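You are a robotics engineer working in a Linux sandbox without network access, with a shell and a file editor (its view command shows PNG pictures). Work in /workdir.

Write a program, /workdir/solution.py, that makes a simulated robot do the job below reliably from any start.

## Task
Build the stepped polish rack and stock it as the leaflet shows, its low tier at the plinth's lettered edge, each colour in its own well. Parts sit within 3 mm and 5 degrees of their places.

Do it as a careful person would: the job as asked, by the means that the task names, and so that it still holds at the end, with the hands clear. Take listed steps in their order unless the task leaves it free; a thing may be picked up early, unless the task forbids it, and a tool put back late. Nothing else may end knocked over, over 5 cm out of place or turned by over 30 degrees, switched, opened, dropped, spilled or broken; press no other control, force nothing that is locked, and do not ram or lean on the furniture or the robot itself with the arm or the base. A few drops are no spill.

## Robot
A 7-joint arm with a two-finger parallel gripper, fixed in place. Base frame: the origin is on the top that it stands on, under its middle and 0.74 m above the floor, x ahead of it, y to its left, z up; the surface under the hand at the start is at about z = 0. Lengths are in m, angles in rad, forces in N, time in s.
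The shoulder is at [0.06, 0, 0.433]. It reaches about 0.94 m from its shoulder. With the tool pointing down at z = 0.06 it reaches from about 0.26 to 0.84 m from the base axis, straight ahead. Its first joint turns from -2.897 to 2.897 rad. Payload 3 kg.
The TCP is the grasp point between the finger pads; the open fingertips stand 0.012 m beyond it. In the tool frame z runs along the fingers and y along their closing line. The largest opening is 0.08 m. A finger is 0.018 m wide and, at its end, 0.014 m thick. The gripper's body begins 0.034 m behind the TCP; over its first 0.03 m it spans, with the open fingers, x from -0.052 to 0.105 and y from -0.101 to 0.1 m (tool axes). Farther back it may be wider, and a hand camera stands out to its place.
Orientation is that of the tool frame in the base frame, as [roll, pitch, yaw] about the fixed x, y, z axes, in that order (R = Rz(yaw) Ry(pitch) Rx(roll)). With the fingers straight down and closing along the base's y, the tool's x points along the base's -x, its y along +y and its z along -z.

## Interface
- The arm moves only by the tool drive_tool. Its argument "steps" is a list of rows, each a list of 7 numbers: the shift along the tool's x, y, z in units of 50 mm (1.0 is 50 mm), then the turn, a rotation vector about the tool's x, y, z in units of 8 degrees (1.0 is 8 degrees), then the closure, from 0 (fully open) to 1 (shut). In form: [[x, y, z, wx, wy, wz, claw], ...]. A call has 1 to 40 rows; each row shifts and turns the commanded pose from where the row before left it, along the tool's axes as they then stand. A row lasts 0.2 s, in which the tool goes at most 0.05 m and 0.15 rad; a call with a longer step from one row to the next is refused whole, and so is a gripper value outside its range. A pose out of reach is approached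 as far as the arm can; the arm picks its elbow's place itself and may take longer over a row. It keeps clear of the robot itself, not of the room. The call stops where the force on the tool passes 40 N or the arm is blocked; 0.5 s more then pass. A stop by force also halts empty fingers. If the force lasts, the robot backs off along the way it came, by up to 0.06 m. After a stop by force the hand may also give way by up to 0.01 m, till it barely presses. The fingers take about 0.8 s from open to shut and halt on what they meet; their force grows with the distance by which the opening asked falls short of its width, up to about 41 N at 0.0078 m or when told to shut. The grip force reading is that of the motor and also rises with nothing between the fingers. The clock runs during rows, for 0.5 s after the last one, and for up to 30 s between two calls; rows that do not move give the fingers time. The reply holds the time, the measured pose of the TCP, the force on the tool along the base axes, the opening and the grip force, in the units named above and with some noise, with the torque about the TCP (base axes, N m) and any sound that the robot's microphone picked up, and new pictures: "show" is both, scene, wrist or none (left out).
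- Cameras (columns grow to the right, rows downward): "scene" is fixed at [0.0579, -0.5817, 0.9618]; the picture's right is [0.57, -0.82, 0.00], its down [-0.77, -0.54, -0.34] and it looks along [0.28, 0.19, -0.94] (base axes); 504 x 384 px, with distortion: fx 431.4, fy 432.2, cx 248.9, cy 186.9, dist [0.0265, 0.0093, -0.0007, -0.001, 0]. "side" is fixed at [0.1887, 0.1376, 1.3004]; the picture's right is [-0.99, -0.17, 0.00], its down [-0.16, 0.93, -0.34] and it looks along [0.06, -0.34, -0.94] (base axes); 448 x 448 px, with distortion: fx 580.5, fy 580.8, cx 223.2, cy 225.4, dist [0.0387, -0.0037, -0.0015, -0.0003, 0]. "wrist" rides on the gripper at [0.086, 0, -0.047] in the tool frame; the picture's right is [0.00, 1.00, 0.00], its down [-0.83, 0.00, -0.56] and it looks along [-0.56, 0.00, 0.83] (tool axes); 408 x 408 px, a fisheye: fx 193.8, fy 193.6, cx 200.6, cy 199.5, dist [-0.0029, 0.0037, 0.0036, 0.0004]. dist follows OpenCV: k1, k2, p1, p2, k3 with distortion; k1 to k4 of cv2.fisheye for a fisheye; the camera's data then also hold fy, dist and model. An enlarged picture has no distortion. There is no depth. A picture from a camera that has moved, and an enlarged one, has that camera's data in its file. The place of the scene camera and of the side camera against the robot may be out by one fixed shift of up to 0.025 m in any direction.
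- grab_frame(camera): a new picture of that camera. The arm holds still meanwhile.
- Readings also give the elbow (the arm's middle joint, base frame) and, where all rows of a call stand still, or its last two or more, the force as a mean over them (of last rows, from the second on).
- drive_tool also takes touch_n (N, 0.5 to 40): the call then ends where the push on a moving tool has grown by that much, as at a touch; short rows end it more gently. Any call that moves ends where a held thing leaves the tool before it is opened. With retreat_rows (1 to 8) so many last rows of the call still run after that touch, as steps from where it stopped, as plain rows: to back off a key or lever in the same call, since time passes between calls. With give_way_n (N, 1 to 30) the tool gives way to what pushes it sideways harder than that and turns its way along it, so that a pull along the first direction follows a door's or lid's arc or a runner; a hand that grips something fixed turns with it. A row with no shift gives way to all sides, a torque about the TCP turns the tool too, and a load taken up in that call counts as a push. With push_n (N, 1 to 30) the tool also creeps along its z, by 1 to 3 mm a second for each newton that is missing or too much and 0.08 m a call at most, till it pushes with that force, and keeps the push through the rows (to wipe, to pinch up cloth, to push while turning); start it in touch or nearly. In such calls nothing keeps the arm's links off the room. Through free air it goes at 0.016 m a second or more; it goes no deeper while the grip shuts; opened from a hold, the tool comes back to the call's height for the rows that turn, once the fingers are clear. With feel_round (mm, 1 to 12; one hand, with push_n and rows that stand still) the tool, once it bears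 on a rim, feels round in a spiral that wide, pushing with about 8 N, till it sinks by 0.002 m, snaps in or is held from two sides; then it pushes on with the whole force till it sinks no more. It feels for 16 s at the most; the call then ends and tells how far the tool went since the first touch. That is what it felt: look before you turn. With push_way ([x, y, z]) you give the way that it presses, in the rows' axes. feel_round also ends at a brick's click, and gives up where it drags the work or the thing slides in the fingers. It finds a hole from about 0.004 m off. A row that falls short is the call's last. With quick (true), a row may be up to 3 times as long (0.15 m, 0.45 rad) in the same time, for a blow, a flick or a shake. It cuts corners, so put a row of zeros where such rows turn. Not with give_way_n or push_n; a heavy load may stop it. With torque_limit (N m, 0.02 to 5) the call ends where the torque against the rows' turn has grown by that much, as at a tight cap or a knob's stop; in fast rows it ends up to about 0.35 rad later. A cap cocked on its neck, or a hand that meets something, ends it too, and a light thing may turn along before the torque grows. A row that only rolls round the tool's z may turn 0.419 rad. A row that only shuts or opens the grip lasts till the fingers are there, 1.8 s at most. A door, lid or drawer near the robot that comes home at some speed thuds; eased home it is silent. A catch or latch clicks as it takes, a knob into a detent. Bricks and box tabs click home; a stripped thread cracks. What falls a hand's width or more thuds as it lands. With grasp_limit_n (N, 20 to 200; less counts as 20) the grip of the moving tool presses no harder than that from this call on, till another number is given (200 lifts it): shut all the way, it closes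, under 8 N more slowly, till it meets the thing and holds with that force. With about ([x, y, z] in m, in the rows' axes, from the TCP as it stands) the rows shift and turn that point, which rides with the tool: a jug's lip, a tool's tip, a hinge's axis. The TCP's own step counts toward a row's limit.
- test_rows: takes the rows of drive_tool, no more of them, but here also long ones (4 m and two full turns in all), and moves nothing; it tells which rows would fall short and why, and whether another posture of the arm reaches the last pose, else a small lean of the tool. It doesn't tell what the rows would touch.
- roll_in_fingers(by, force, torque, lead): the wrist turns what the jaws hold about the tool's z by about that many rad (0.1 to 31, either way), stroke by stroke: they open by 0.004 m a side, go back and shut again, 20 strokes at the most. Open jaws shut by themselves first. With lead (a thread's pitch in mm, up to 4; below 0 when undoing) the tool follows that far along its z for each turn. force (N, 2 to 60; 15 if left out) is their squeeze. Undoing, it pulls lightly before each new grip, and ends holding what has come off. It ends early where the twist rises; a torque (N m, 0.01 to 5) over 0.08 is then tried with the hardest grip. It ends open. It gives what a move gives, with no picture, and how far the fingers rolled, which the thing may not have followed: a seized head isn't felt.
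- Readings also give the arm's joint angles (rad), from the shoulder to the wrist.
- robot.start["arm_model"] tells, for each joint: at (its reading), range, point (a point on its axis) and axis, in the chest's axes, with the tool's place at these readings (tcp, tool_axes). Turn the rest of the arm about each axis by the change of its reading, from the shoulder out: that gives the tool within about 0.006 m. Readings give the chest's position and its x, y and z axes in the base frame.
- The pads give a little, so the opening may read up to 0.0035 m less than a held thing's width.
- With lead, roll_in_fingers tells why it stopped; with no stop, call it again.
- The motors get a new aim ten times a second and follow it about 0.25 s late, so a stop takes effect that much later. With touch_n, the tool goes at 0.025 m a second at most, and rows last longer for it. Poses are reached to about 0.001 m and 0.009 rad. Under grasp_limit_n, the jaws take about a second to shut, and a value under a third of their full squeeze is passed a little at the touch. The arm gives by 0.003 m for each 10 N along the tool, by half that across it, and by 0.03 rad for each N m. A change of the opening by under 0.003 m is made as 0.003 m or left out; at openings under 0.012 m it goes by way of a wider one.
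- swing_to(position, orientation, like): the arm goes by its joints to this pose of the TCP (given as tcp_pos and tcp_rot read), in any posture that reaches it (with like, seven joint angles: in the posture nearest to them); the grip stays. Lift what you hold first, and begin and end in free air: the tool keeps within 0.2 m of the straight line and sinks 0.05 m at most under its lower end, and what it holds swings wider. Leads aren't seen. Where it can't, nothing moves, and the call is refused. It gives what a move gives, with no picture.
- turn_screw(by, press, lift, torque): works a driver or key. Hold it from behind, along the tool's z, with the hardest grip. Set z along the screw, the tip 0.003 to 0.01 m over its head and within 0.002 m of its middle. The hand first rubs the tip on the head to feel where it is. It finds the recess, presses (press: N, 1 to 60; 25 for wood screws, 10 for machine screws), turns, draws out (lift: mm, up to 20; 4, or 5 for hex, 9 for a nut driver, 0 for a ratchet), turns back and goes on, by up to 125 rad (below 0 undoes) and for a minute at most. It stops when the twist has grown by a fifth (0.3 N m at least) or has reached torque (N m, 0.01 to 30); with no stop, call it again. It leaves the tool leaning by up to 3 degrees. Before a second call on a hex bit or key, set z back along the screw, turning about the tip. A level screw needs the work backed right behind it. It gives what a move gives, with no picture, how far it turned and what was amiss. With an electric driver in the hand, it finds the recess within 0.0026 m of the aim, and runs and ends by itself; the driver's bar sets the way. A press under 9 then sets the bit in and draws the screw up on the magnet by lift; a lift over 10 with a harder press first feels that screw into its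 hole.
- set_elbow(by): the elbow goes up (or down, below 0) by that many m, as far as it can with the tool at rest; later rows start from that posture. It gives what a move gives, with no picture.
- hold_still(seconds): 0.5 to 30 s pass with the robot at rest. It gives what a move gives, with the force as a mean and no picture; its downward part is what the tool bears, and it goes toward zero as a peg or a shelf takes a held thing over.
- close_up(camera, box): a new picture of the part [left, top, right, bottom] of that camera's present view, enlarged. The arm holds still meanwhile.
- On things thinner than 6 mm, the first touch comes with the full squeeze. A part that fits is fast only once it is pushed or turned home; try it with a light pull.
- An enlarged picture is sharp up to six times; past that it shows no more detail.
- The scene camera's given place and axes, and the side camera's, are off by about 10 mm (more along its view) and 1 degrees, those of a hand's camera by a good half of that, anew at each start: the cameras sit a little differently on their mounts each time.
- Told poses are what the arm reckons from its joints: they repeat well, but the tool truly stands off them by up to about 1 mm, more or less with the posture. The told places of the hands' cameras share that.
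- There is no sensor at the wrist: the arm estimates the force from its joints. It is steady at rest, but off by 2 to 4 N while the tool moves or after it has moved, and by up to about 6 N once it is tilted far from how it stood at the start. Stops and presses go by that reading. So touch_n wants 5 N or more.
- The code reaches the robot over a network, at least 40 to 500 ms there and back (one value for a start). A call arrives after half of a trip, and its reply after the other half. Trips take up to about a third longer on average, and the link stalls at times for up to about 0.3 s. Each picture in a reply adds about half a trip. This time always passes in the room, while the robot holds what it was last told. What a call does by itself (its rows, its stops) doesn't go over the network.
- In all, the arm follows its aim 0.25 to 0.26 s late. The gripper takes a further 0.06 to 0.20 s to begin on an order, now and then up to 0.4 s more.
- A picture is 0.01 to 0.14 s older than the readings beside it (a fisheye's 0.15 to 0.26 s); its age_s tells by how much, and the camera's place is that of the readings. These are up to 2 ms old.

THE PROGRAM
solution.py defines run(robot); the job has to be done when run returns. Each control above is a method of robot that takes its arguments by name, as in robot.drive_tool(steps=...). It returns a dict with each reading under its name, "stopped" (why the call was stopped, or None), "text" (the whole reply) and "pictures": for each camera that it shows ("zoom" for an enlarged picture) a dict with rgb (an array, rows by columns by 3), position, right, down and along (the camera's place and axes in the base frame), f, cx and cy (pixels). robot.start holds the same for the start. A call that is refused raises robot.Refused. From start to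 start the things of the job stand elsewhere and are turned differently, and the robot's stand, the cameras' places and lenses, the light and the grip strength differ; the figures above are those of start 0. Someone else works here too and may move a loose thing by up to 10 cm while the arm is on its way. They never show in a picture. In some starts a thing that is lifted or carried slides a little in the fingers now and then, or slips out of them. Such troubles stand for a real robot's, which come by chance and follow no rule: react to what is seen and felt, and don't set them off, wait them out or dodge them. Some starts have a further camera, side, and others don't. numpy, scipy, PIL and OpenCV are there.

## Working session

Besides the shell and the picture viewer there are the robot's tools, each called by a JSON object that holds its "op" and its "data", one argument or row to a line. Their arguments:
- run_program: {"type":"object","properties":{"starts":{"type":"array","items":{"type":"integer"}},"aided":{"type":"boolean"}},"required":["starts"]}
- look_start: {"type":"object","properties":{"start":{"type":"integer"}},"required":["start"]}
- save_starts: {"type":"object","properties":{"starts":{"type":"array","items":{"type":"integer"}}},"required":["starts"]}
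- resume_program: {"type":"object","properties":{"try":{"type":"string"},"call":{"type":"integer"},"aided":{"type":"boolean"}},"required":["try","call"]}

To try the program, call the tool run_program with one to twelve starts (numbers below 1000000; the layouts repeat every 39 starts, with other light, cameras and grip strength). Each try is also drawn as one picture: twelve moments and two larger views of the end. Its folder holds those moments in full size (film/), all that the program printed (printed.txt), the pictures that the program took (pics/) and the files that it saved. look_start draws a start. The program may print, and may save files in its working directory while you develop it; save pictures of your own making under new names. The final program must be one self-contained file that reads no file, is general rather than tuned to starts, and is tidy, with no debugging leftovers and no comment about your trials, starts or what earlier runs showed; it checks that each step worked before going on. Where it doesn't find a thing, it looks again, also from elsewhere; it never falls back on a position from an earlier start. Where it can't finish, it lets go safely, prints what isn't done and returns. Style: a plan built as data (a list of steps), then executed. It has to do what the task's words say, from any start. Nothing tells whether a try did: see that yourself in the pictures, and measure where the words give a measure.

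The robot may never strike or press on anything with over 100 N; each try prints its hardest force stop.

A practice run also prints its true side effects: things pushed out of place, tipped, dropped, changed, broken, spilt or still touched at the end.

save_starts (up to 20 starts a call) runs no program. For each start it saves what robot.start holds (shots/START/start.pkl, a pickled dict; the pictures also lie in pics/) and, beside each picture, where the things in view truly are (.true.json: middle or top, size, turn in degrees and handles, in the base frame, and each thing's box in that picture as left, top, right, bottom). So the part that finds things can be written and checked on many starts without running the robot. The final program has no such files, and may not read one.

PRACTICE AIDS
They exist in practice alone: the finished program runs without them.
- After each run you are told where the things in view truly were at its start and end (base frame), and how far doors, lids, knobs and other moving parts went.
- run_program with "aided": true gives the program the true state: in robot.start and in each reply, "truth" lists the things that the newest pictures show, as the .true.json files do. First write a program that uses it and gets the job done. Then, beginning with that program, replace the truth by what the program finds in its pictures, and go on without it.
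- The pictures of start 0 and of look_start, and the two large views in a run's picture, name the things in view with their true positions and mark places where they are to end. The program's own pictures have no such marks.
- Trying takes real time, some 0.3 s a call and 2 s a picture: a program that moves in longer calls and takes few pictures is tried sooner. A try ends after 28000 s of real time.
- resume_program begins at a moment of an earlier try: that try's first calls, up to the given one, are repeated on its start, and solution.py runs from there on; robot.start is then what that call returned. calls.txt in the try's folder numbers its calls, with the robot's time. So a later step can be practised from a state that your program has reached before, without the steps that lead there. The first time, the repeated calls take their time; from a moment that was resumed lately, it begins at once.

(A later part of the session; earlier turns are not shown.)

```bash
cd /workdir && wc -l src/* && grep -n "def drag" -A60 src/k_job.py
```

```text
   117 src/a_geometry.py
   256 src/b_shapes.py
   288 src/c_vision.py
   150 src/d_finding.py
   218 src/e_arm.py
   116 src/f_control.py
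   213 src/g_plan.py
   283 src/h_bench.py
   290 src/i_routes.py
   292 src/j_scout.py
   331 src/k_job.py
  2554 total
51:    def drag(self, kind, part, route, joints):
52-        """Presses on a fallen part with the shut fingers and slides it along; it counts as lost till it is seen again."""
53-        arm, bench, (hover, over, start, end, _) = self.arm, self.bench, route
54-        arm.set_fingers(0)
55-        self.travel(hover, joints)
56-        bench.balks.append(start)
57-        known = part.place
58-        if not bench.confirm(part, arm.look(carry(part.pose, kind.marks), 0.08)):
59-            raise Trouble("the part is not where it was")
60-        amend = shift(*(part.place - known)[:2])
61-        arm.move(amend @ over, amend @ backed_off(start, 0.008), stride=0.01)
62-        if arm.drive(shift(z=-0.005) @ amend @ start, stride=0.002, touch_n=TOUCH):
63-            raise Trouble("the fingers did not meet the part")
64-        pressed = shift(z=-1.5 * MM) @ arm.goal
65-        arm.drive(pressed, end @ inverse(start) @ pressed, stride=0.004, touch_n=3 * TOUCH)
66-        part.pose = shift(*(arm.pose - pressed)[:2, 3]) @ part.pose
67-        bench.lose(part)
68-        arm.move(shift(z=0.004) @ arm.goal, backed_off(arm.goal), stride=0.008)
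69-
70-    def lower(self, goal, clearance):
71-        """Brings the tool over a goal and down till the part touches, or the hand nearly does;
72-        tells how far short of the goal it stays."""
73-        arm, room, bare = self.arm, self.bench.room(), hand(self.arm.opening)
74-        over = shift(z=clearance) @ goal
75-        arm.move(shift(z=max(0, arm.goal[2, 3] - over[2, 3])) @ over, over, stride=0.008)
76-        ends = [shift(z=z) @ goal for z in np.arange(-0.006, clearance, 0.5 * MM)]
77-        arm.drive(next((end for end in ends if room.hand_gap(bare, end) > 0.7 * MM), over), stride=0.003, touch_n=TOUCH)
78-        return arm.pose[2, 3] - goal[2, 3]
79-
80-    def let_go(self):
81-        """Opens the fingers and draws them back; the part counts as lost till it is seen again."""
82-        self.arm.set_fingers(self.grasp.opening)
83-        self.give_up_part(lingers=True)
84-        self.arm.move(backed_off(self.arm.goal), stride=0.01)
85-
86-    def give_up_part(self, lingers):
87-        bench = self.bench
88-        bench.held.pose = self.arm.pose @ inverse(self.grasp.pose)
89-        bench.lose(bench.held, lingers)
90-        bench.held = None
91-
92-    def peck(self, step, twin):
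93-        """Lowers the held part, turned as one of its twins, into its holes; looks afresh before each try."""
94-        arm, bench, kind, waiting, planned = self.arm, self.bench, step.kind, self.arm.goal, self.grasp.pose
95-        for aside in PECKS:
96-            mouths = [carry(bench.built[host].pose, point) + kind.depth * EZ for host, point, _ in step.mates]
97-            bench.measure_rack(self.measure_grip(mouths), step.hosts, bench.held)
98-            if bench.rack_lost:
99-                raise Trouble("the rack is not where it was")
100-            if bench.shaken or bench.held.support < 0.4:
101-                self.grasp.rough = True
102-                raise Trouble("the part or its seat does not look right")
103-            if gap(planned, self.grasp.pose)[1] > 12 * DEG:
104-                raise Trouble("the part has turned in the fingers")
105-            seat = bench.seat(step) @ twin
106-            short = self.lower(seat @ shift(*np.array(aside) * MM) @ self.grasp.pose, kind.depth + 0.005)
107-            if self.is_in(kind, seat, short):
108-                return arm.move(shift(z=0.7 * MM) @ arm.goal)
109-            cramped = not arm.stopped and short > kind.depth - LEAST_ENTRY
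110-            arm.move(shift(z=waiting[2, 3] - arm.goal[2, 3]) @ arm.goal, waiting, stride=0.008)
111-            if cramped:
```

```bash
cd /workdir && cat src/g_plan.py
```

```text
# ---------------------------------------------------------------- ways to hold the parts

@dataclass(eq=False)
class Grasp:
    """The tool's pose in a part's axes, the width it holds, the opening it comes with, what speaks against it, whether
    it is too rough to fit the part with, how far short it may be taken, the pose that it settles into as the pads turn
    the part into line, if that is another, and how much wider the fingers stay till then."""
    pose: np.ndarray
    width: float
    opening: float
    cost: float
    rough: bool = False
    spare: float = 4.5 * MM
    settles: np.ndarray = None
    excess: float = 0.0

    @property
    def settled(self):
        return self if self.settles is None else replace(self, pose=self.settles, settles=None, excess=0.0)


@dataclass(eq=False)
class Pinch:
    """Points by which a part can be pinched however it lies: the direction across the part there (along it if it is
    round), its width, and how far past such a point the fingertips should reach and have to."""
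    points: list
    axis: np.ndarray
    width: float
    bites: tuple
    round: bool = False


@dataclass(eq=False)
class Kind:
    """How one kind of part is handled: its usual grasps, its pinches, the turns that leave it alike, the ways to set it
    down in groups that are each a move further from being fitted, how deep it goes in, where it waits over its seat,
    its points that are worth a close look, how far (degrees) it tends to turn between the pads, the leans at which
    it can stay in its seat, and how far askew it may be pinched where the hand has no room to come square."""
    shape: Shape
    grasps: list
    pinches: list
    twins: list
    stances: list
    depth: float
    hover: tuple
    marks: list
    play: tuple
    wobble: tuple = (0,)
    skews: tuple = (0,)


def spins(count, *rests):
    return [turn(EZ * 2 * math.pi * k / count) @ rest for k in range(count) for rest in rests or [np.eye(4)]]


def leaning(place, azimuth, pitch=0, roll=0):
    return aim(place, azimuth * DEG, pitch * DEG, roll * DEG)


def downhill(tool):
    """The steepest way down in the plane of the pads."""
    return unit(tool[2, 1] * tool[:3, 1] - EZ)


def backed_off(tool, distance=0.032):
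    """The tool drawn back as steeply as its pads allow, or along its fingers if these lean far."""
    onward = downhill(tool) if tool[:3, 2] @ downhill(tool) > math.cos(41 * DEG) else tool[:3, 2]
    return shift(*-distance * onward) @ tool


def biting(point, closing, pitch, bite):
    """The tool that closes along a direction and comes down on a point, with its lowest fingertips that far past it."""
    up = unit(EZ - closing[2] * closing)
    tool = np.eye(4)
    tool[:3, :3] = np.c_[np.cross(up, closing), closing, -up] @ turn(EY * pitch * DEG)[:3, :3]
    tip = 0.012 * tool[:3, 2]
    return shift(*point - tip + (tip @ up - (carry(tool, fingertips(0)) @ up).min() - bite) * up) @ tool


def pinching(pinch, pose, point, opening, floor):
    """The tool's poses that pinch a part by one of its points, each with its cost and with how far short it may stay."""
    axis, (ample, least) = pose[:3, :3] @ pinch.axis, np.array(pinch.bites) * MM
    closings = [turn(axis * roll * DEG)[:3, :3] @ unit(np.cross(EZ, axis)) for roll in (0, 12, -12, 24, -24)] if pinch.round else [axis]
    closings = [sign * c for c in closings for sign in (1, -1) if abs(axis[2] if pinch.round else c[2]) < 0.7]
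    for closing, pitch in itertools.product(closings, (0, 14, -14, 29, -27, -30, -33, 37, 45, 52)):
        lowest = carry(biting(point, closing, pitch, 0), fingertips(opening))[:, 2].min()
        deepest = min(ample, (lowest - floor) / math.sqrt(1 - closing[2] ** 2))
        for bite in np.arange(deepest, least, -max(1.5 * MM, (ample - least) / 3)):
            cost = (pitch / 30) ** 2 + 8 * closing[2] ** 2 + 4 * ((ample - bite) / (ample - least)) ** 2
            yield biting(point, closing, pitch, bite), cost, bite - least


def improvised(kind, pose, skew):
    """Grasps made up for a part as it lies, with the pads that many degrees askew to it."""
    floor = kind.shape.underside(pose) - 0.3 * MM
    for pinch, swing in itertools.product(kind.pinches, {skew * DEG, -skew * DEG}):
        excess = pinch.width * (1 / math.cos(swing) - 1) + 0.016 * abs(math.tan(swing))
        opening = min(pinch.width + excess + 0.011, WIDEST)
        bare = hand(opening)
        for point in carry(pose, pinch.points):
            swung = shift(*point) @ turn(EZ * swing) @ shift(*-point) @ pose
            own, lever = Solids([(p, kind.shape.solids) for p in (pose, swung)]), np.linalg.norm((point - carry(pose, kind.shape.middle))[:2])
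            for tool, cost, spare in pinching(pinch, swung, point, opening, floor):
                if all(own.gap_to(bare, backed_off(tool, distance)) > 0.5 * MM for distance in (0, 0.008)):
                    yield Grasp(inverse(pose) @ tool, pinch.width, opening, 9 + cost + 20 * lever, kind is not SIDES, spare,
                                inverse(swung) @ tool if skew else None, excess)


def side_grasps():
    return [Grasp(leaning((0, 0.034, 0.088), azimuth, pitch), 2 * SIDE_HALF, 0.024, cost + (pitch / 25) ** 2)
            for azimuth, cost in ((-90, 0), (90, 1.5)) for pitch in (0, 10, -10, 20, -20, 30, -30)]


def tier_grasps():
    across = [Grasp(biting(x * MM * EX, closing, pitch, -MM), 2 * TIER_Y, 0.053, (x / 30) ** 2 + (pitch / 15) ** 2)
              for x in (0, 20, -20, 40, -40) for closing in (-EY, EY) for pitch in (0, 12, -12, 25)]
    by_wells = [Grasp(leaning((0, WELL_Y, TIER_TOP - (8.5 - abs(pitch) / 8) * MM), azimuth, pitch) @ shift(z=-0.012),
                      0.067, 0.076, 4 + (pitch / 30) ** 2, abs(pitch) > 10)
                for azimuth in (-90, 90) for pitch in (0, 8, -8, -15, -20, -25, -30)]
    return across + by_wells


def rail_grasps():
    """A rail that is taken aslant turns nearly into line with the pads. The foot of its near leg shows well only if
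    the camera looks at it from the side."""
    def pose(x, pitch, roll, reach):
        return leaning((x * MM, 0, BAR_HEIGHT), 0, pitch, roll) @ shift(z=-reach * MM)

    def cost(x, pitch, roll, reach):
        eye = carry(pose(x, pitch, 0, reach), MOUNT[:3, 3])
        steepness = max(0, 1 - math.atan2(eye[0] - LEG_X, eye[2]) / (24 * DEG))
        return (x / 30) ** 2 + min(6, 8 * steepness ** 2) + (pitch / 8) ** 2 + (roll / 5) ** 2 + ((reach + 3) / 4.5) ** 2

    return [Grasp(pose(x, pitch, roll, reach), 2 * BAR_RADIUS, 0.014, cost(x, pitch, roll, reach), spare=min(4.5, 9.5 - reach) * MM,
                  settles=pose(x, pitch, 1.5 * np.sign(roll), reach))
            for x in range(-30, 46, 15) for pitch in (0, 12, -12) for roll in (0, 5, -5, 10, -10) for reach in (-3, 0, 7.5)]


def bottle_grasps():
    return [Grasp(leaning((0, 0, 0.057), 0, pitch), 2 * CAP_RADIUS, 0.025, (pitch / 30) ** 2, pitch < -12) for pitch in (0, 15, -10, 30, -25)]


SIDES = Kind(
    SIDE, side_grasps(),
    [Pinch([(0, y * MM, z * MM) for y, z in ((45, 90), (0, 55), (-55, 20), (10, 14), (60, 40))], EX, 2 * SIDE_HALF, (14, 0)),
     Pinch([(0, STEP_RUN, 0.085)], EY, STEP_RUN, (4.7, 0)),
     Pinch([(0, y, STEP_TOPS[1] / 2) for y in (0.014, -0.014)], EZ, STEP_TOPS[1], (4.7, 0)),
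     Pinch([(0, -0.036, STEP_TOPS[0] / 2)], EZ, STEP_TOPS[0], (4.7, 0))],
    spins(1), [spins(4), spins(12, *SIDE.falls)], SLOT_DEPTH, (0.03, 0, 0.025), [pin_foot(0), pin_foot(1)], (0.03, 2.5, 0.1))
TIERS = Kind(
    TIER, tier_grasps(),
    [Pinch([(x * MM, 0, TIER_TOP / 2) for x in (0, 35, -35, 60, -60, 85, -85)], EY, 2 * TIER_Y, (6.5, -3)),
     Pinch([(x * MM, y * MM, TIER_TOP / 2) for x in (23, -23, 80, -80) for y in (10, -10)], EZ, TIER_TOP, (12, -2))],
    spins(1), [spins(2), spins(4, turn(EY * math.pi / 2), turn(-EY * math.pi / 2)), spins(2, *TIER.falls)],
    PIN_HEIGHT, (0, -0.01, 0.04), [(x, 0, TIER_TOP) for x in (-0.075, 0.075)], (0.5, 2.5, 0.5))
RAILS = Kind(
    RAIL, rail_grasps(),
    [Pinch([(x * MM, 0, BAR_HEIGHT) for x in (0, 25, -25, 42, -42, 55, -55)], EX, 2 * BAR_RADIUS, (9, 1.2), True),
     Pinch([(x, 0, z) for x in (-LEG_X, LEG_X) for z in (0.02, 0.012, 0.006)], EZ, 2 * BAR_RADIUS, (7, 1.2), True),
     Pinch([(x, 0, z) for x in (-LEG_X, LEG_X) for z in (0.017, 0.019, 0.021)], EX, 2 * BAR_RADIUS, (7, 1.2))],
    spins(2), [RAIL.settings[:8] + RAIL.settings[-7:]], LEG_DEPTH, (0, 0.01, 0.022), [(x, 0, 0.028) for x in (-LEG_X, LEG_X)],
    (2.5, 0.7, 0.3), (0, -5, 5), (0, 12, 24, 35, 45))
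BOTTLES = Kind(
    BOTTLE, bottle_grasps(),
    [Pinch([(0, 0, 0.02)], EZ, 2 * BOTTLE_RADIUS, (10, 3), True), Pinch([(0, 0, 0.05)], EZ, 2 * CAP_RADIUS, (12, 3), True),
     Pinch([(0, 0, CAP_TOP / 2)], EZ, CAP_TOP, (9, 2))],
    spins(24), [spins(1), spins(12, BOTTLE.rests[1])], WELL_DEPTH, (0, 0, 0.038), [(0, 0, 0.03)], (0.3, 0.6, 0.3), skews=(0, 15, 30, 45))


# ---------------------------------------------------------------- the plan

@dataclass(eq=False)
class Step:
    """A part to be fitted. Each mate names a host, a point of the host, and the point of the part that goes there."""
    name: str
    kind: Kind
    mates: list
    colour: str = ""

    @property
    def sort(self):
        return self.kind.shape, self.colour

    @property
    def hosts(self):
        return list(dict.fromkeys(host for host, _, _ in self.mates))

    @property
    def needs(self):
        """The steps that must be done first; among the bottles the order is free."""
        return [step.name for step in PLAN[:PLAN.index(self)] if step.kind is not BOTTLES]


TIER_NAMES = ["low tier", "middle tier", "top tier"]
SIDE_PLACES = {"left side": -SIDE_X, "right side": SIDE_X}
COLOURS = [["red", "orange", "yellow"], ["green", "teal", "blue"], ["purple", "pink", "black"]]

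PLAN = (
    [Step(name, SIDES, [("plinth", (x, y, PLINTH_TOP - SLOT_DEPTH), (0, y, 0)) for y in (-0.06, 0.06)])
     for name, x in SIDE_PLACES.items()]
    + [Step(tier, TIERS, [(side, pin_foot(k), (x, 0, 0)) for side, x in SIDE_PLACES.items()])
       for k, tier in enumerate(TIER_NAMES)]
    + [Step(f"rail of the {tier}", RAILS, [(tier, (x, LEG_Y, TIER_TOP - LEG_DEPTH), (x, 0, 0)) for x in (-LEG_X, LEG_X)])
       for tier in TIER_NAMES]
    + [Step(f"{colour} bottle", BOTTLES, [(tier, (x, WELL_Y, TIER_TOP - WELL_DEPTH), (0, 0, 0))], colour)
       for tier, row in zip(TIER_NAMES, COLOURS) for x, colour in zip((-WELL_X, 0, WELL_X), row)]
)

HOMES = {"plinth": np.zeros(3)}
for planned in PLAN:
    HOMES[planned.name] = np.mean([HOMES[host] + point - np.array(own) for host, point, own in planned.mates], 0)
```

```bash
cd /workdir && cat src/f_control.py | head -330
```

```text
# ---------------------------------------------------------------- commanding the robot

WIDEST = 0.08


class Trouble(Exception):
    """Something did not go as planned; the step that met it is tried again."""
    weight = 1


class Absence(Trouble):
    """A thing was not found in a thorough search."""
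    weight = 3


class Impasse(Trouble):
    """There is no way to go on with a step as things stand."""
    weight = 6


class Hindrance(Trouble):
    """The arm did not get to where it was sent."""


class Arm:
    """The robot's controls in terms of poses, with its latest readings and the poses that it has balked at."""

    def __init__(self, robot):
        self.robot = robot
        self.mount = Body(None, np.eye(4))
        self.claw, self.holding, self.balks = 0.0, None, []
        self._note(robot.start, None)

    def _call(self, control, **arguments):
        try:
            return getattr(self.robot, control)(**arguments)
        except self.robot.Refused as refusal:
            raise Hindrance(f"the robot refuses: {refusal}") from refusal

    def _note(self, reply, goal):
        self.pose = shift(*reply["tcp_pos"])
        self.pose[:3, :3] = Rotation.from_euler("xyz", reply["tcp_rot"]).as_matrix()
        self.joints = np.array(reply["joint angles"], float)
        self.opening = float(reply["gripper_width"])
        self.stopped = reply["stopped"]
        shortfall = np.max(np.array(gap(self.pose, goal)) / (1.5 * MM, 0.015)) if goal is not None else math.inf
        self.goal = self.pose if self.stopped or shortfall > 1 else goal
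        if self.holding is not None and (self.opening < self.holding / 3 or "left the tool" in (self.stopped or "")):
            self.holding = None
            raise Trouble("the part slipped out of the fingers")
        if "blocked" in (self.stopped or "") or (goal is not None and not self.stopped and shortfall > 3):
            self._balk(goal)
        return not self.stopped

    def _balk(self, goal):
        self.balks.append(shift(*0.025 * unit((goal - self.pose)[:3, 3])) @ self.pose)
        raise Hindrance(f"the arm falls short ({self.stopped or 'out of reach'})")

    def swing(self, joints, pose=None, splits=2):
        """Goes by the joints to a posture: in halves if the robot finds no way there, and at last by rows."""
        pose = forward(joints)[0][0] if pose is None else pose
        angles = Rotation.from_matrix(pose[:3, :3]).as_euler("xyz")
        try:
            reply = self._call("swing_to", position=pose[:3, 3].tolist(), orientation=angles.tolist(), like=joints.tolist())
        except Hindrance:
            if splits:
                self.swing((self.joints + joints) / 2, None, splits - 1)
                self.swing(joints, pose, splits - 1)
            else:
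                self.move(*forward(np.linspace(self.joints, joints, 8)[1:-1])[0], pose)
        else:
            if not self._note(reply, pose):
                self._balk(pose)

    def drive(self, *route, stride=0.025, **options):
        """Moves straight from pose to pose; tells whether the tool got through without a stop."""
        poses = [self.goal]
        for pose in route:
            if max(gap(poses[-1], pose)) > 0.02 * MM:
                poses += between(poses[-1], pose, stride, 4 * stride)
        rows = [offset(a, b) / np.repeat([0.05, 8 * DEG], 3) for a, b in zip(poses, poses[1:])]
        for first in range(0, len(rows), 40):
            steps = [row.tolist() + [self.claw] for row in rows[first:first + 40]]
            if not self._note(self._call("drive_tool", steps=steps, **options), poses[first + len(steps)]):
                return False
        return True

    def move(self, *route, **options):
        """Like drive, where a stop means trouble."""
        if not self.drive(*route, **options):
            self._balk(route[-1])

    def set_fingers(self, opening):
        claw, self.holding = float(np.clip(1 - opening / WIDEST, 0, 1)), None
        if claw != self.claw:
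            self.claw = claw
            self._note(self._call("drive_tool", steps=[[0.0] * 6 + [claw]]), self.goal)

    def look(self, points=(), field=0.07):
        """A whole picture, then enlarged ones that cover the points with fields about that wide."""
        self._note(self._call("hold_still", seconds=0.5), self.goal)
        whole = View(self._call("grab_frame", camera="wrist")["pictures"]["wrist"], self.opening, self.mount)
        return [whole] + self.zoom(whole, points, field)

    def zoom(self, whole, points, field=0.07):
        views = []
        for point in points:
            pixel = whole.pixels(point)
            if whole.framed(pixel, 10) and not any(view.framed(view.pixels(point), 70) for view in views):
                half = np.clip(whole.focal[0] * field / 2 / np.linalg.norm(point - whole.pose[:3, 3]), 30, 75)
                centre = np.clip(pixel, half, whole.size - half)
                reply = self._call("close_up", camera="wrist", box=[int(v) for v in np.r_[centre - half, centre + half]])
                views.append(View(reply["pictures"]["zoom"], self.opening, self.mount))
        return views
```

```bash
cd /workdir && cat src/k_job.py; grep -n "def clearings" -A75 src/i_routes.py
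```

```text
# ---------------------------------------------------------------- the job

TOUCH = 7
ATTEMPTS, ROUNDS = 6, 6
NEAREST, LEAST_ENTRY = 0.255, 3 * MM
PECKS = [(0, 0), (0, 0), (0.8, 0), (-0.8, 0), (0, 0.8), (0, -0.8), (2, 0), (-2, 0), (0, 1.8), (0, -1.8)]
SETTING_DOWN = [(0, [0 * EZ, 0.025 * EZ, 0.045 * EZ])]


class Job(Scout):
    """Carries out the steps of the plan."""

    # ---- handling one part

    def take(self, kind, transfer):
        arm, bench, part, grasp = self.arm, self.bench, transfer.part, transfer.grasp
        part.pose = transfer.take.pose
        arm.set_fingers(grasp.opening)
        self.travel(along(transfer.take.way, part.pose @ grasp.pose)[-1], transfer.take.joints)
        views = arm.look(carry(part.pose, kind.marks), 0.08)
        if not bench.confirm(part, views):
            bench.balks.append(arm.goal)
            raise Trouble("the part is not where it was")
        bench.review(views[:1], part)
        if bench.missing():
            bench.discover(views, part.place, 0.25, sure=0.6)
        route = along(transfer.take.way, part.pose @ grasp.pose)
        if bench.room(part).hand_gap(hand(grasp.opening), route[0]) < -MM:
            bench.balks.append(route[0])
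            raise Trouble("the part has shifted")
        arm.move(backed_off(route[0]))
        if not (arm.drive(backed_off(route[0], 0.007), stride=0.005, touch_n=TOUCH) and arm.drive(route[0], stride=0.002, touch_n=TOUCH)):
            arm.move(backed_off(arm.pose, MM))
        if gap(arm.goal, route[0])[0] > grasp.spare + 0.5 * MM:
            bench.balks.append(route[0])
            raise Trouble("the fingers met something")
        arm.set_fingers(0)
        if not max(grasp.width - 0.006, 0.0007) < arm.opening < grasp.width + grasp.excess + 0.003:
            bench.balks.append(route[0])
            bench.lose(part)
            arm.set_fingers(grasp.opening)
            raise Trouble("the fingers did not close on the part")
        bench.pick_up(part)
        self.taken = grasp.settled.pose @ shift(*offset(route[0], arm.goal)[:3] * (1, 0, 1))
        self.grasp, arm.holding = replace(grasp.settled, pose=self.taken), min(arm.opening, grasp.width)
        arm.move(route[1], stride=0.006)
        arm.move(route[2])

    def drag(self, kind, part, route, joints):
        """Presses on a fallen part with the shut fingers and slides it along; it counts as lost till it is seen again."""
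        arm, bench, (hover, over, start, end, _) = self.arm, self.bench, route
        arm.set_fingers(0)
        self.travel(hover, joints)
        bench.balks.append(start)
        known = part.place
        if not bench.confirm(part, arm.look(carry(part.pose, kind.marks), 0.08)):
            raise Trouble("the part is not where it was")
        amend = shift(*(part.place - known)[:2])
        arm.move(amend @ over, amend @ backed_off(start, 0.008), stride=0.01)
        if arm.drive(shift(z=-0.005) @ amend @ start, stride=0.002, touch_n=TOUCH):
            raise Trouble("the fingers did not meet the part")
        pressed = shift(z=-1.5 * MM) @ arm.goal
        arm.drive(pressed, end @ inverse(start) @ pressed, stride=0.004, touch_n=3 * TOUCH)
        part.pose = shift(*(arm.pose - pressed)[:2, 3]) @ part.pose
        bench.lose(part)
        arm.move(shift(z=0.004) @ arm.goal, backed_off(arm.goal), stride=0.008)

    def lower(self, goal, clearance):
        """Brings the tool over a goal and down till the part touches, or the hand nearly does;
        tells how far short of the goal it stays."""
        arm, room, bare = self.arm, self.bench.room(), hand(self.arm.opening)
        over = shift(z=clearance) @ goal
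        arm.move(shift(z=max(0, arm.goal[2, 3] - over[2, 3])) @ over, over, stride=0.008)
        ends = [shift(z=z) @ goal for z in np.arange(-0.006, clearance, 0.5 * MM)]
        arm.drive(next((end for end in ends if room.hand_gap(bare, end) > 0.7 * MM), over), stride=0.003, touch_n=TOUCH)
        return arm.pose[2, 3] - goal[2, 3]

    def let_go(self):
        """Opens the fingers and draws them back; the part counts as lost till it is seen again."""
        self.arm.set_fingers(self.grasp.opening)
        self.give_up_part(lingers=True)
        self.arm.move(backed_off(self.arm.goal), stride=0.01)

    def give_up_part(self, lingers):
        bench = self.bench
        bench.held.pose = self.arm.pose @ inverse(self.grasp.pose)
        bench.lose(bench.held, lingers)
        bench.held = None

    def peck(self, step, twin):
        """Lowers the held part, turned as one of its twins, into its holes; looks afresh before each try."""
        arm, bench, kind, waiting, planned = self.arm, self.bench, step.kind, self.arm.goal, self.grasp.pose
        for aside in PECKS:
            mouths = [carry(bench.built[host].pose, point) + kind.depth * EZ for host, point, _ in step.mates]
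            bench.measure_rack(self.measure_grip(mouths), step.hosts, bench.held)
            if bench.rack_lost:
                raise Trouble("the rack is not where it was")
            if bench.shaken or bench.held.support < 0.4:
                self.grasp.rough = True
                raise Trouble("the part or its seat does not look right")
            if gap(planned, self.grasp.pose)[1] > 12 * DEG:
                raise Trouble("the part has turned in the fingers")
            seat = bench.seat(step) @ twin
            short = self.lower(seat @ shift(*np.array(aside) * MM) @ self.grasp.pose, kind.depth + 0.005)
            if self.is_in(kind, seat, short):
                return arm.move(shift(z=0.7 * MM) @ arm.goal)
            cramped = not arm.stopped and short > kind.depth - LEAST_ENTRY
            arm.move(shift(z=waiting[2, 3] - arm.goal[2, 3]) @ arm.goal, waiting, stride=0.008)
            if cramped:
                break
        self.grasp.rough = True
        raise Trouble("the part does not go in")

    def is_in(self, kind, seat, short):
        """Whether the lowered part is in its holes. Unless it touched at just their depth, it may have turned in the
        fingers instead, and a look has to tell. Where the hand had to stop high, it may still fall a little."""
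        touched = bool(self.arm.stopped)
        allowed = 3 * MM if touched else kind.depth - LEAST_ENTRY
        if short > allowed or (touched and abs(short) < 1.5 * MM):
            return short < allowed
        self.measure_grip()
        off = carry(self.bench.held.pose, kind.marks) - carry(seat, kind.marks)
        say("   is_in", touched, "%.1f" % (short * 1000), off[0] * 1000, off[-1] * 1000)
        return np.abs(off[:, :2]).max() < 3.5 * MM and -4.5 * MM < off[:, 2].min() and off[:, 2].max() < np.clip(short, 0, 0.005) + 4.5 * MM

    def set_down(self, kind, leg):
        part = self.bench.held
        self.travel(along(leg.way, leg.pose @ self.grasp.pose)[-1], leg.joints)
        self.measure_grip()
        self.lower(leg.pose @ self.grasp.pose, 0.018)
        self.let_go()
        self.bench.loose.append(Body(part.shape, at_rest(kind, leg.pose), part.colour, astray=True))

    def insert(self, step, leg):
        kind, part = step.kind, self.bench.held
        self.travel(along(leg.way, leg.pose @ self.grasp.pose)[-1], leg.joints)
        self.peck(step, inverse(self.bench.seat(step)) @ leg.pose)
        if kind is TIERS:
            self.draw_outward()
        release = self.arm.goal
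        self.let_go()
        seated = self.check_seat(step, part)
        for _ in range(ATTEMPTS):
            if kind is not RAILS or seated.lean < 2.2 * DEG:
                return
            release = shift(*-0.4 * MM * unit(seated.pose[:2, 2])) @ release
            self.straighten(release)
            seated = self.check_seat(step, part)
        print(f"{step.name}: it leans by {seated.lean / DEG:.0f} degrees")

    def check_seat(self, step, part):
        """Looks from just above whether the part that was let go is in its seat; gives it as it shows there."""
        arm, bench = self.arm, self.bench
        arm.move(shift(z=0.02) @ arm.goal)
        aslant = shift(*-0.03 * bench.built["plinth"].pose[:3, 1]) @ arm.goal
        passed = follow(arm.joints, between(arm.goal, aslant, 0.01))
        if step.kind is RAILS and passed is not None and bench.room().gap_along(passed, self.solids()) > 0.008:
            arm.move(aslant)
        views = arm.look(carry(part.pose, step.kind.marks) if step.kind is RAILS else ())
        bench.measure_rack(views, step.hosts, part)
        seated = self.note_seated(step, views)
        if not seated:
            bench.built.pop(step.name, None)
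            bench.shaken = True
            raise Trouble("the part does not sit right")
        return seated

    def straighten(self, release):
        """Pinches a part that leans in its seat upright, and lets it go again at this pose of the tool."""
        arm = self.arm
        arm.move(shift(z=0.02) @ backed_off(release), backed_off(release))
        if arm.drive(shift(z=MM) @ release, stride=0.004, touch_n=TOUCH):
            arm.set_fingers(0)
            arm.set_fingers(self.grasp.opening)
        arm.move(backed_off(arm.goal), stride=0.01)

    def draw_outward(self):
        """Slides the rack a little away from the robot, by the tier in the hand, if it is too near to be stocked."""
        arm, bench = self.arm, self.bench
        plinth, start = bench.built["plinth"], arm.goal
        outward, back = (bench.held.place - SHOULDER) * (1, 1, 0), plinth.pose[:3, 1]
        way = shift(*back * min(NEAREST - np.linalg.norm(outward), bench.leeway))
        others = bench.room(*bench.built.values()).things
        if (way[:3, 3] @ unit(outward) > 0.008 and unit(outward) @ back > 0.7
                and others.gap_to(PLINTH.body, way @ plinth.pose) > 0.005):
            arm.drive(way @ start, stride=0.004, touch_n=3 * TOUCH)
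            moved = (arm.goal - start)[:3, 3]
            bench.leeway -= np.linalg.norm(moved)
            bench.place_rack(shift(*moved) @ plinth.pose)

    # ---- working through the plan

    def resting_places(self, kind, stances):
        """Where a part may be set down: a rail across the top tier, a side on the plinth, others where tiers have lain."""
        bench, shape = self.bench, kind.shape
        if kind is RAILS:
            spots = [bench.built["top tier"].pose @ level(x, 0.013, TIER_TOP + BAR_RADIUS, math.pi / 2) for x in (-0.07, 0.023, 0.07)]
            return [spot @ stance for spot in spots for stance in stances]
        if kind is SIDES:
            spots = [bench.built["plinth"].pose @ shift(x, 0, PLINTH_TOP) for x in (0, -0.02, 0.02)]
        else:
            lain = [b.pose for b in bench.vacated + bench.loose if b.shape is TIER and not b.astray]
            ends = max(itertools.combinations(lain, 2), key=lambda pair: gap(*pair)[0], default=())
            spots = [shift(*share * (ends[1] - ends[0])[:3, 3]) @ ends[0] for share in np.linspace(0, 1, 7)] if ends else lain
        return [spot @ shape.lowered(stance @ shift(*-shape.middle)) for spot in spots for stance in stances]

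    def stages(self, step, part):
        """Where a step's part may be brought: to its seat, or else to resting places that are ever further from it."""
        bench, kind, shape = self.bench, step.kind, step.kind.shape
        things = Solids([(b.pose, b.shape.solids) for b in bench.bodies + bench.fixtures if b is not part and b.shape is not shape.holder])
        stages = [Stage([bench.seat(step)], ways_in(step, bench.seat(step)), SLACK * (kind is RAILS))]
        for stances in kind.stances:
            poses = [pose for pose in self.resting_places(kind, stances) if things.gap_to(shape.body, shift(z=0.005) @ pose) > 0.003]
            stages.append(Stage(poses, SETTING_DOWN, 3 * SLACK * (kind is RAILS)))
        return stages

    def put(self, step, leg):
        return self.set_down(step.kind, leg) if leg.way is SETTING_DOWN[0][1] else self.insert(step, leg)

    def go_on_with_held(self, step):
        """Fits the part that is still in the hand, or else sets it down."""
        kind, room = step.kind, self.bench.room()
        for stage in self.stages(step, self.bench.held)[self.grasp.rough:]:
            options = legs(kind, self.grasp, alike(kind, stage.poses), stage.ways, room, max(stage.slack, SLACK))
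            leg = best_leg(options, self.grasp, room, self.arm.joints)
            if leg:
                return self.put(step, leg)
        raise Impasse("there is no place for the part")

    def attempt(self, step):
        """Brings the step's part a stage further: into the rack, or to where it can be taken better."""
        bench, kind = self.bench, step.kind
        if not bench.built:
            self.find_front(self.survey())
        if bench.rack_lost:
            self.search_rack()
        if bench.held:
            return self.go_on_with_held(step)
        if step.sort in bench.missing():
            return self.search(step)
        if bench.shaken:
            return self.inspect()
        parts = [b for b in bench.loose if (b.shape, b.colour) == step.sort]
        groups = [[b] for b in parts if b.astray] + [[b for b in parts if not b.astray]]
        for skew, group in itertools.product(kind.skews, groups):
            rooms = {part: bench.room(part) for part in group}
            transfer = rooms and next_transfer(kind, rooms, self.stages(step, group[0]), self.arm.joints, skew)
            if transfer:
                self.take(kind, transfer)
                return self.put(step, transfer.put)
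        for part in (part for part in parts if part.astray or part.lean > 0.1):
            if dragging := best_drag(kind, part, bench.room(part), self.arm.joints):
                self.drag(kind, part, *dragging)
                raise Trouble("the part had to be dragged to where it can be taken")
        for part in parts:
            bench.doubt(part)
        raise Absence("there is no way to take the part as it seems to lie")

    def recover(self):
        """Takes the hand back if it met trouble close to something, and notes a part that it has lost."""
        arm = self.arm
        try:
            if (arm.stopped or arm.holding is None) and roominess(self.bench.room(), self.solids(), arm.goal) < 0.012:
                arm.drive(backed_off(arm.goal, 0.03), stride=0.01, touch_n=2 * TOUCH)
        except Trouble as trouble:
            print(trouble)
        if self.bench.held and arm.holding is None:
            self.give_up_part(lingers=False)
            self.bench.shaken = True

    def persist(self, name, action, done):
        """Repeats an action till its aim is reached or it has met too much trouble."""
        troubles = 0
        for _ in range(3 * ATTEMPTS):
            if done() or troubles >= ATTEMPTS:
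                break
            try:
                action()
            except Trouble as trouble:
                print(f"{name}: {trouble}")
                troubles += trouble.weight
                self.recover()

    def empty_hand(self):
        """Sets a held part down on a resting place, or else lowers it till it touches and lets go."""
        arm = self.arm
        self.grasp.rough = True
        try:
            self.go_on_with_held(self.step)
        except Trouble:
            if arm.holding is None:
                raise
            arm.drive(shift(z=-self.solids().underside(arm.goal)) @ arm.goal, stride=0.005, touch_n=TOUCH)
            self.let_go()

    def perform(self, step):
        if not self.bench.held:
            self.step = step
            self.persist(step.name, lambda: self.attempt(step), lambda: step not in self.ready())
        self.persist(self.step.name, self.empty_hand, lambda: not self.bench.held)

    def withdraw(self):
        """Lifts the hand well clear of everything, or as far as the arm goes."""
        arm = self.arm
        with contextlib.suppress(Trouble):
            arm.drive(*rises(self.bench.room(), self.solids(), arm.goal, arm.joints)[:5][-1][0])

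    def left_to_do(self):
        return [step for step in PLAN if step.name not in self.bench.built]

    def ready(self):
        return [step for step in self.left_to_do() if all(name in self.bench.built for name in step.needs)]


def run(robot):
    job = Job(robot)
    for count in range(ROUNDS):
        open_steps = job.left_to_do()
        for step in open_steps:
            job.perform(step)
        if count and job.left_to_do() == open_steps and not job.bench.relent():
            break
        if not job.left_to_do():
            job.bench.shaken = True
            job.persist("last look", job.inspect, lambda: not job.bench.shaken)
        if not job.left_to_do():
            break
    job.withdraw()
    print("Not done: " + ", ".join(step.name for step in job.left_to_do()) if job.left_to_do() else "The rack is built and stocked.")
135:def clearings(kind, part, room):
136-    """Level shifts, each after its cost, that would take a fallen part to where it can be pinched in many ways."""
137-    grasps = [(hand(grasp.opening), part.pose @ grasp.pose) for grasp in improvised(kind, part.pose, 0)][::3]
138-    core = Solids([(part.pose, kind.shape.screens)])
139-    for direction in circle(1, 0, 24):
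140-        for length in np.arange(0.015, 0.125, 0.015):
141-            way = shift(*length * direction)
142-            if room.things.gap_to(core, way) < -2 * MM or room.inside(carry(way, part.place)) < 0.18:
143-                break
144-            choice = sum(room.hand_gap(bare, way @ tool) > 0.006 for bare, tool in grasps)
145-            if choice:
146-                yield 12 * length - math.log(choice), way
147-
148-
149-def presses(kind, part):
150-    """Poses of the tool, each after its cost, in which the shut fingers bear on top of a fallen part."""
151-    own, shut = Solids([(part.pose, kind.shape.solids)]), hand(0)
152-    for point, azimuth, pitch in itertools.product(carry(part.pose, kind.pinches[0].points), range(0, 360, 10), (0, 12, -12, 22, -22, -30, 42)):
153-        tool = leaning(point + 0.04 * EZ, azimuth, pitch) @ shift(z=-0.012)
154-        for _ in range(4):
155-            tool = shift(z=-own.gap_to(shut, tool)) @ tool
156-        yield (pitch / 20) ** 2 + 15 * np.linalg.norm((point - part.place)[:2]), tool
157-
158-
159-def best_drag(kind, part, room, near):
160-    """How a fingertip can drag a fallen part to where it can be pinched: the tool's route from above it, and the
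161-    joints to begin with; or None."""
162-    shut, best, limit = hand(0), None, math.inf
163-    starts = [(cost, tool) for cost, tool in presses(kind, part) if room.hand_gap(shut, tool) > 4 * MM and not room.balked([tool])]
164-    pairs = [(a + b, start, way @ start) for b, way in (clearings(kind, part, room) if starts else ()) for a, start in starts]
165-    for cost, start, end in sorted(pairs, key=lambda pair: pair[0]):
166-        if cost < limit and room.hand_gap(shut, end) > 4 * MM:
167-            route = [shift(z=0.03) @ backed_off(start), backed_off(start), start, end, backed_off(end)]
168-            cost += crowding(min(room.hand_gap(shut, pose) for pose in route + between(start, end, 0.012)) - 3 * MM, 0.008)
169-            strained, joints = room.posture(route[::-1], near) if cost < limit else (math.inf, None)
170-            if strained < math.inf:
171-                best, limit = (route, joints), cost - 0.2
172-    return best
173-
174-
175-def rises(room, solids, pose, joints):
176-    """Ever longer routes that lead up from a pose, each with the joints at its end. Where the arm would fold too
177-    tightly, the hand also moves away from the robot, or leans that way."""
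178-    near, outward = min(room.gap_along(joints[None], solids), 0.01), unit((pose[:3, 3] - SHOULDER) * (1, 1, 0))
179-    found = [([pose], joints)]
180-    for rise in (0.01, 0.015, 0.025, 0.03, 0.04, 0.05, 0.06):
181-        route, last = found[-1]
182-        plumb = shift(z=rise) @ route[-1]
183-        pivot = shift(*plumb[:3, 3] - 0.04 * EZ)
184-        lean = pivot @ turn(np.cross(EZ, outward) * min(6 * rise, 0.12)) @ inverse(pivot)
185-        for higher in (plumb, shift(*2 * rise * outward) @ plumb, lean @ plumb):
186-            passed = follow(last, between(route[-1], higher, 0.0125))
187-            if (passed is not None and passed[-1, 3] <= max(FOLDED, joints[3]) and room.gap_along(passed, solids) > near - MM
188-                    and room.balked([higher]) <= room.balked([pose])):
189-                found.append((route + [higher], passed[-1]))
190-                break
191-        else:
192-            break
193-    return found
194-
195-
196-def swept(first, last):
197-    """Postures on the straight way between two, so dense that no part of the hand goes over a PACE from one to the next."""
198-    count = 1 + int(np.abs(last - first).max() / 0.1)
199-    points = forward(np.linspace(first, last, count + 1))[0] @ EXTREMES.T
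200-    longest = np.linalg.norm(np.diff(points, axis=0), axis=1).max()
201-    return np.linspace(first, last, 1 + count * (1 + int(longest / PACE)))
202-
203-
204-def roominess(room, solids, pose):
205-    return min(room.hand_gap(solids, pose), solids.underside(pose) - 2 * TRAY_FLOOR)
206-
207-
208-def passable(room, solids, passed, margins):
209-    """Whether the hand keeps these margins in the postures passed, and the arm half as much."""
210-    poses, k = forward(passed)[0], 0
```

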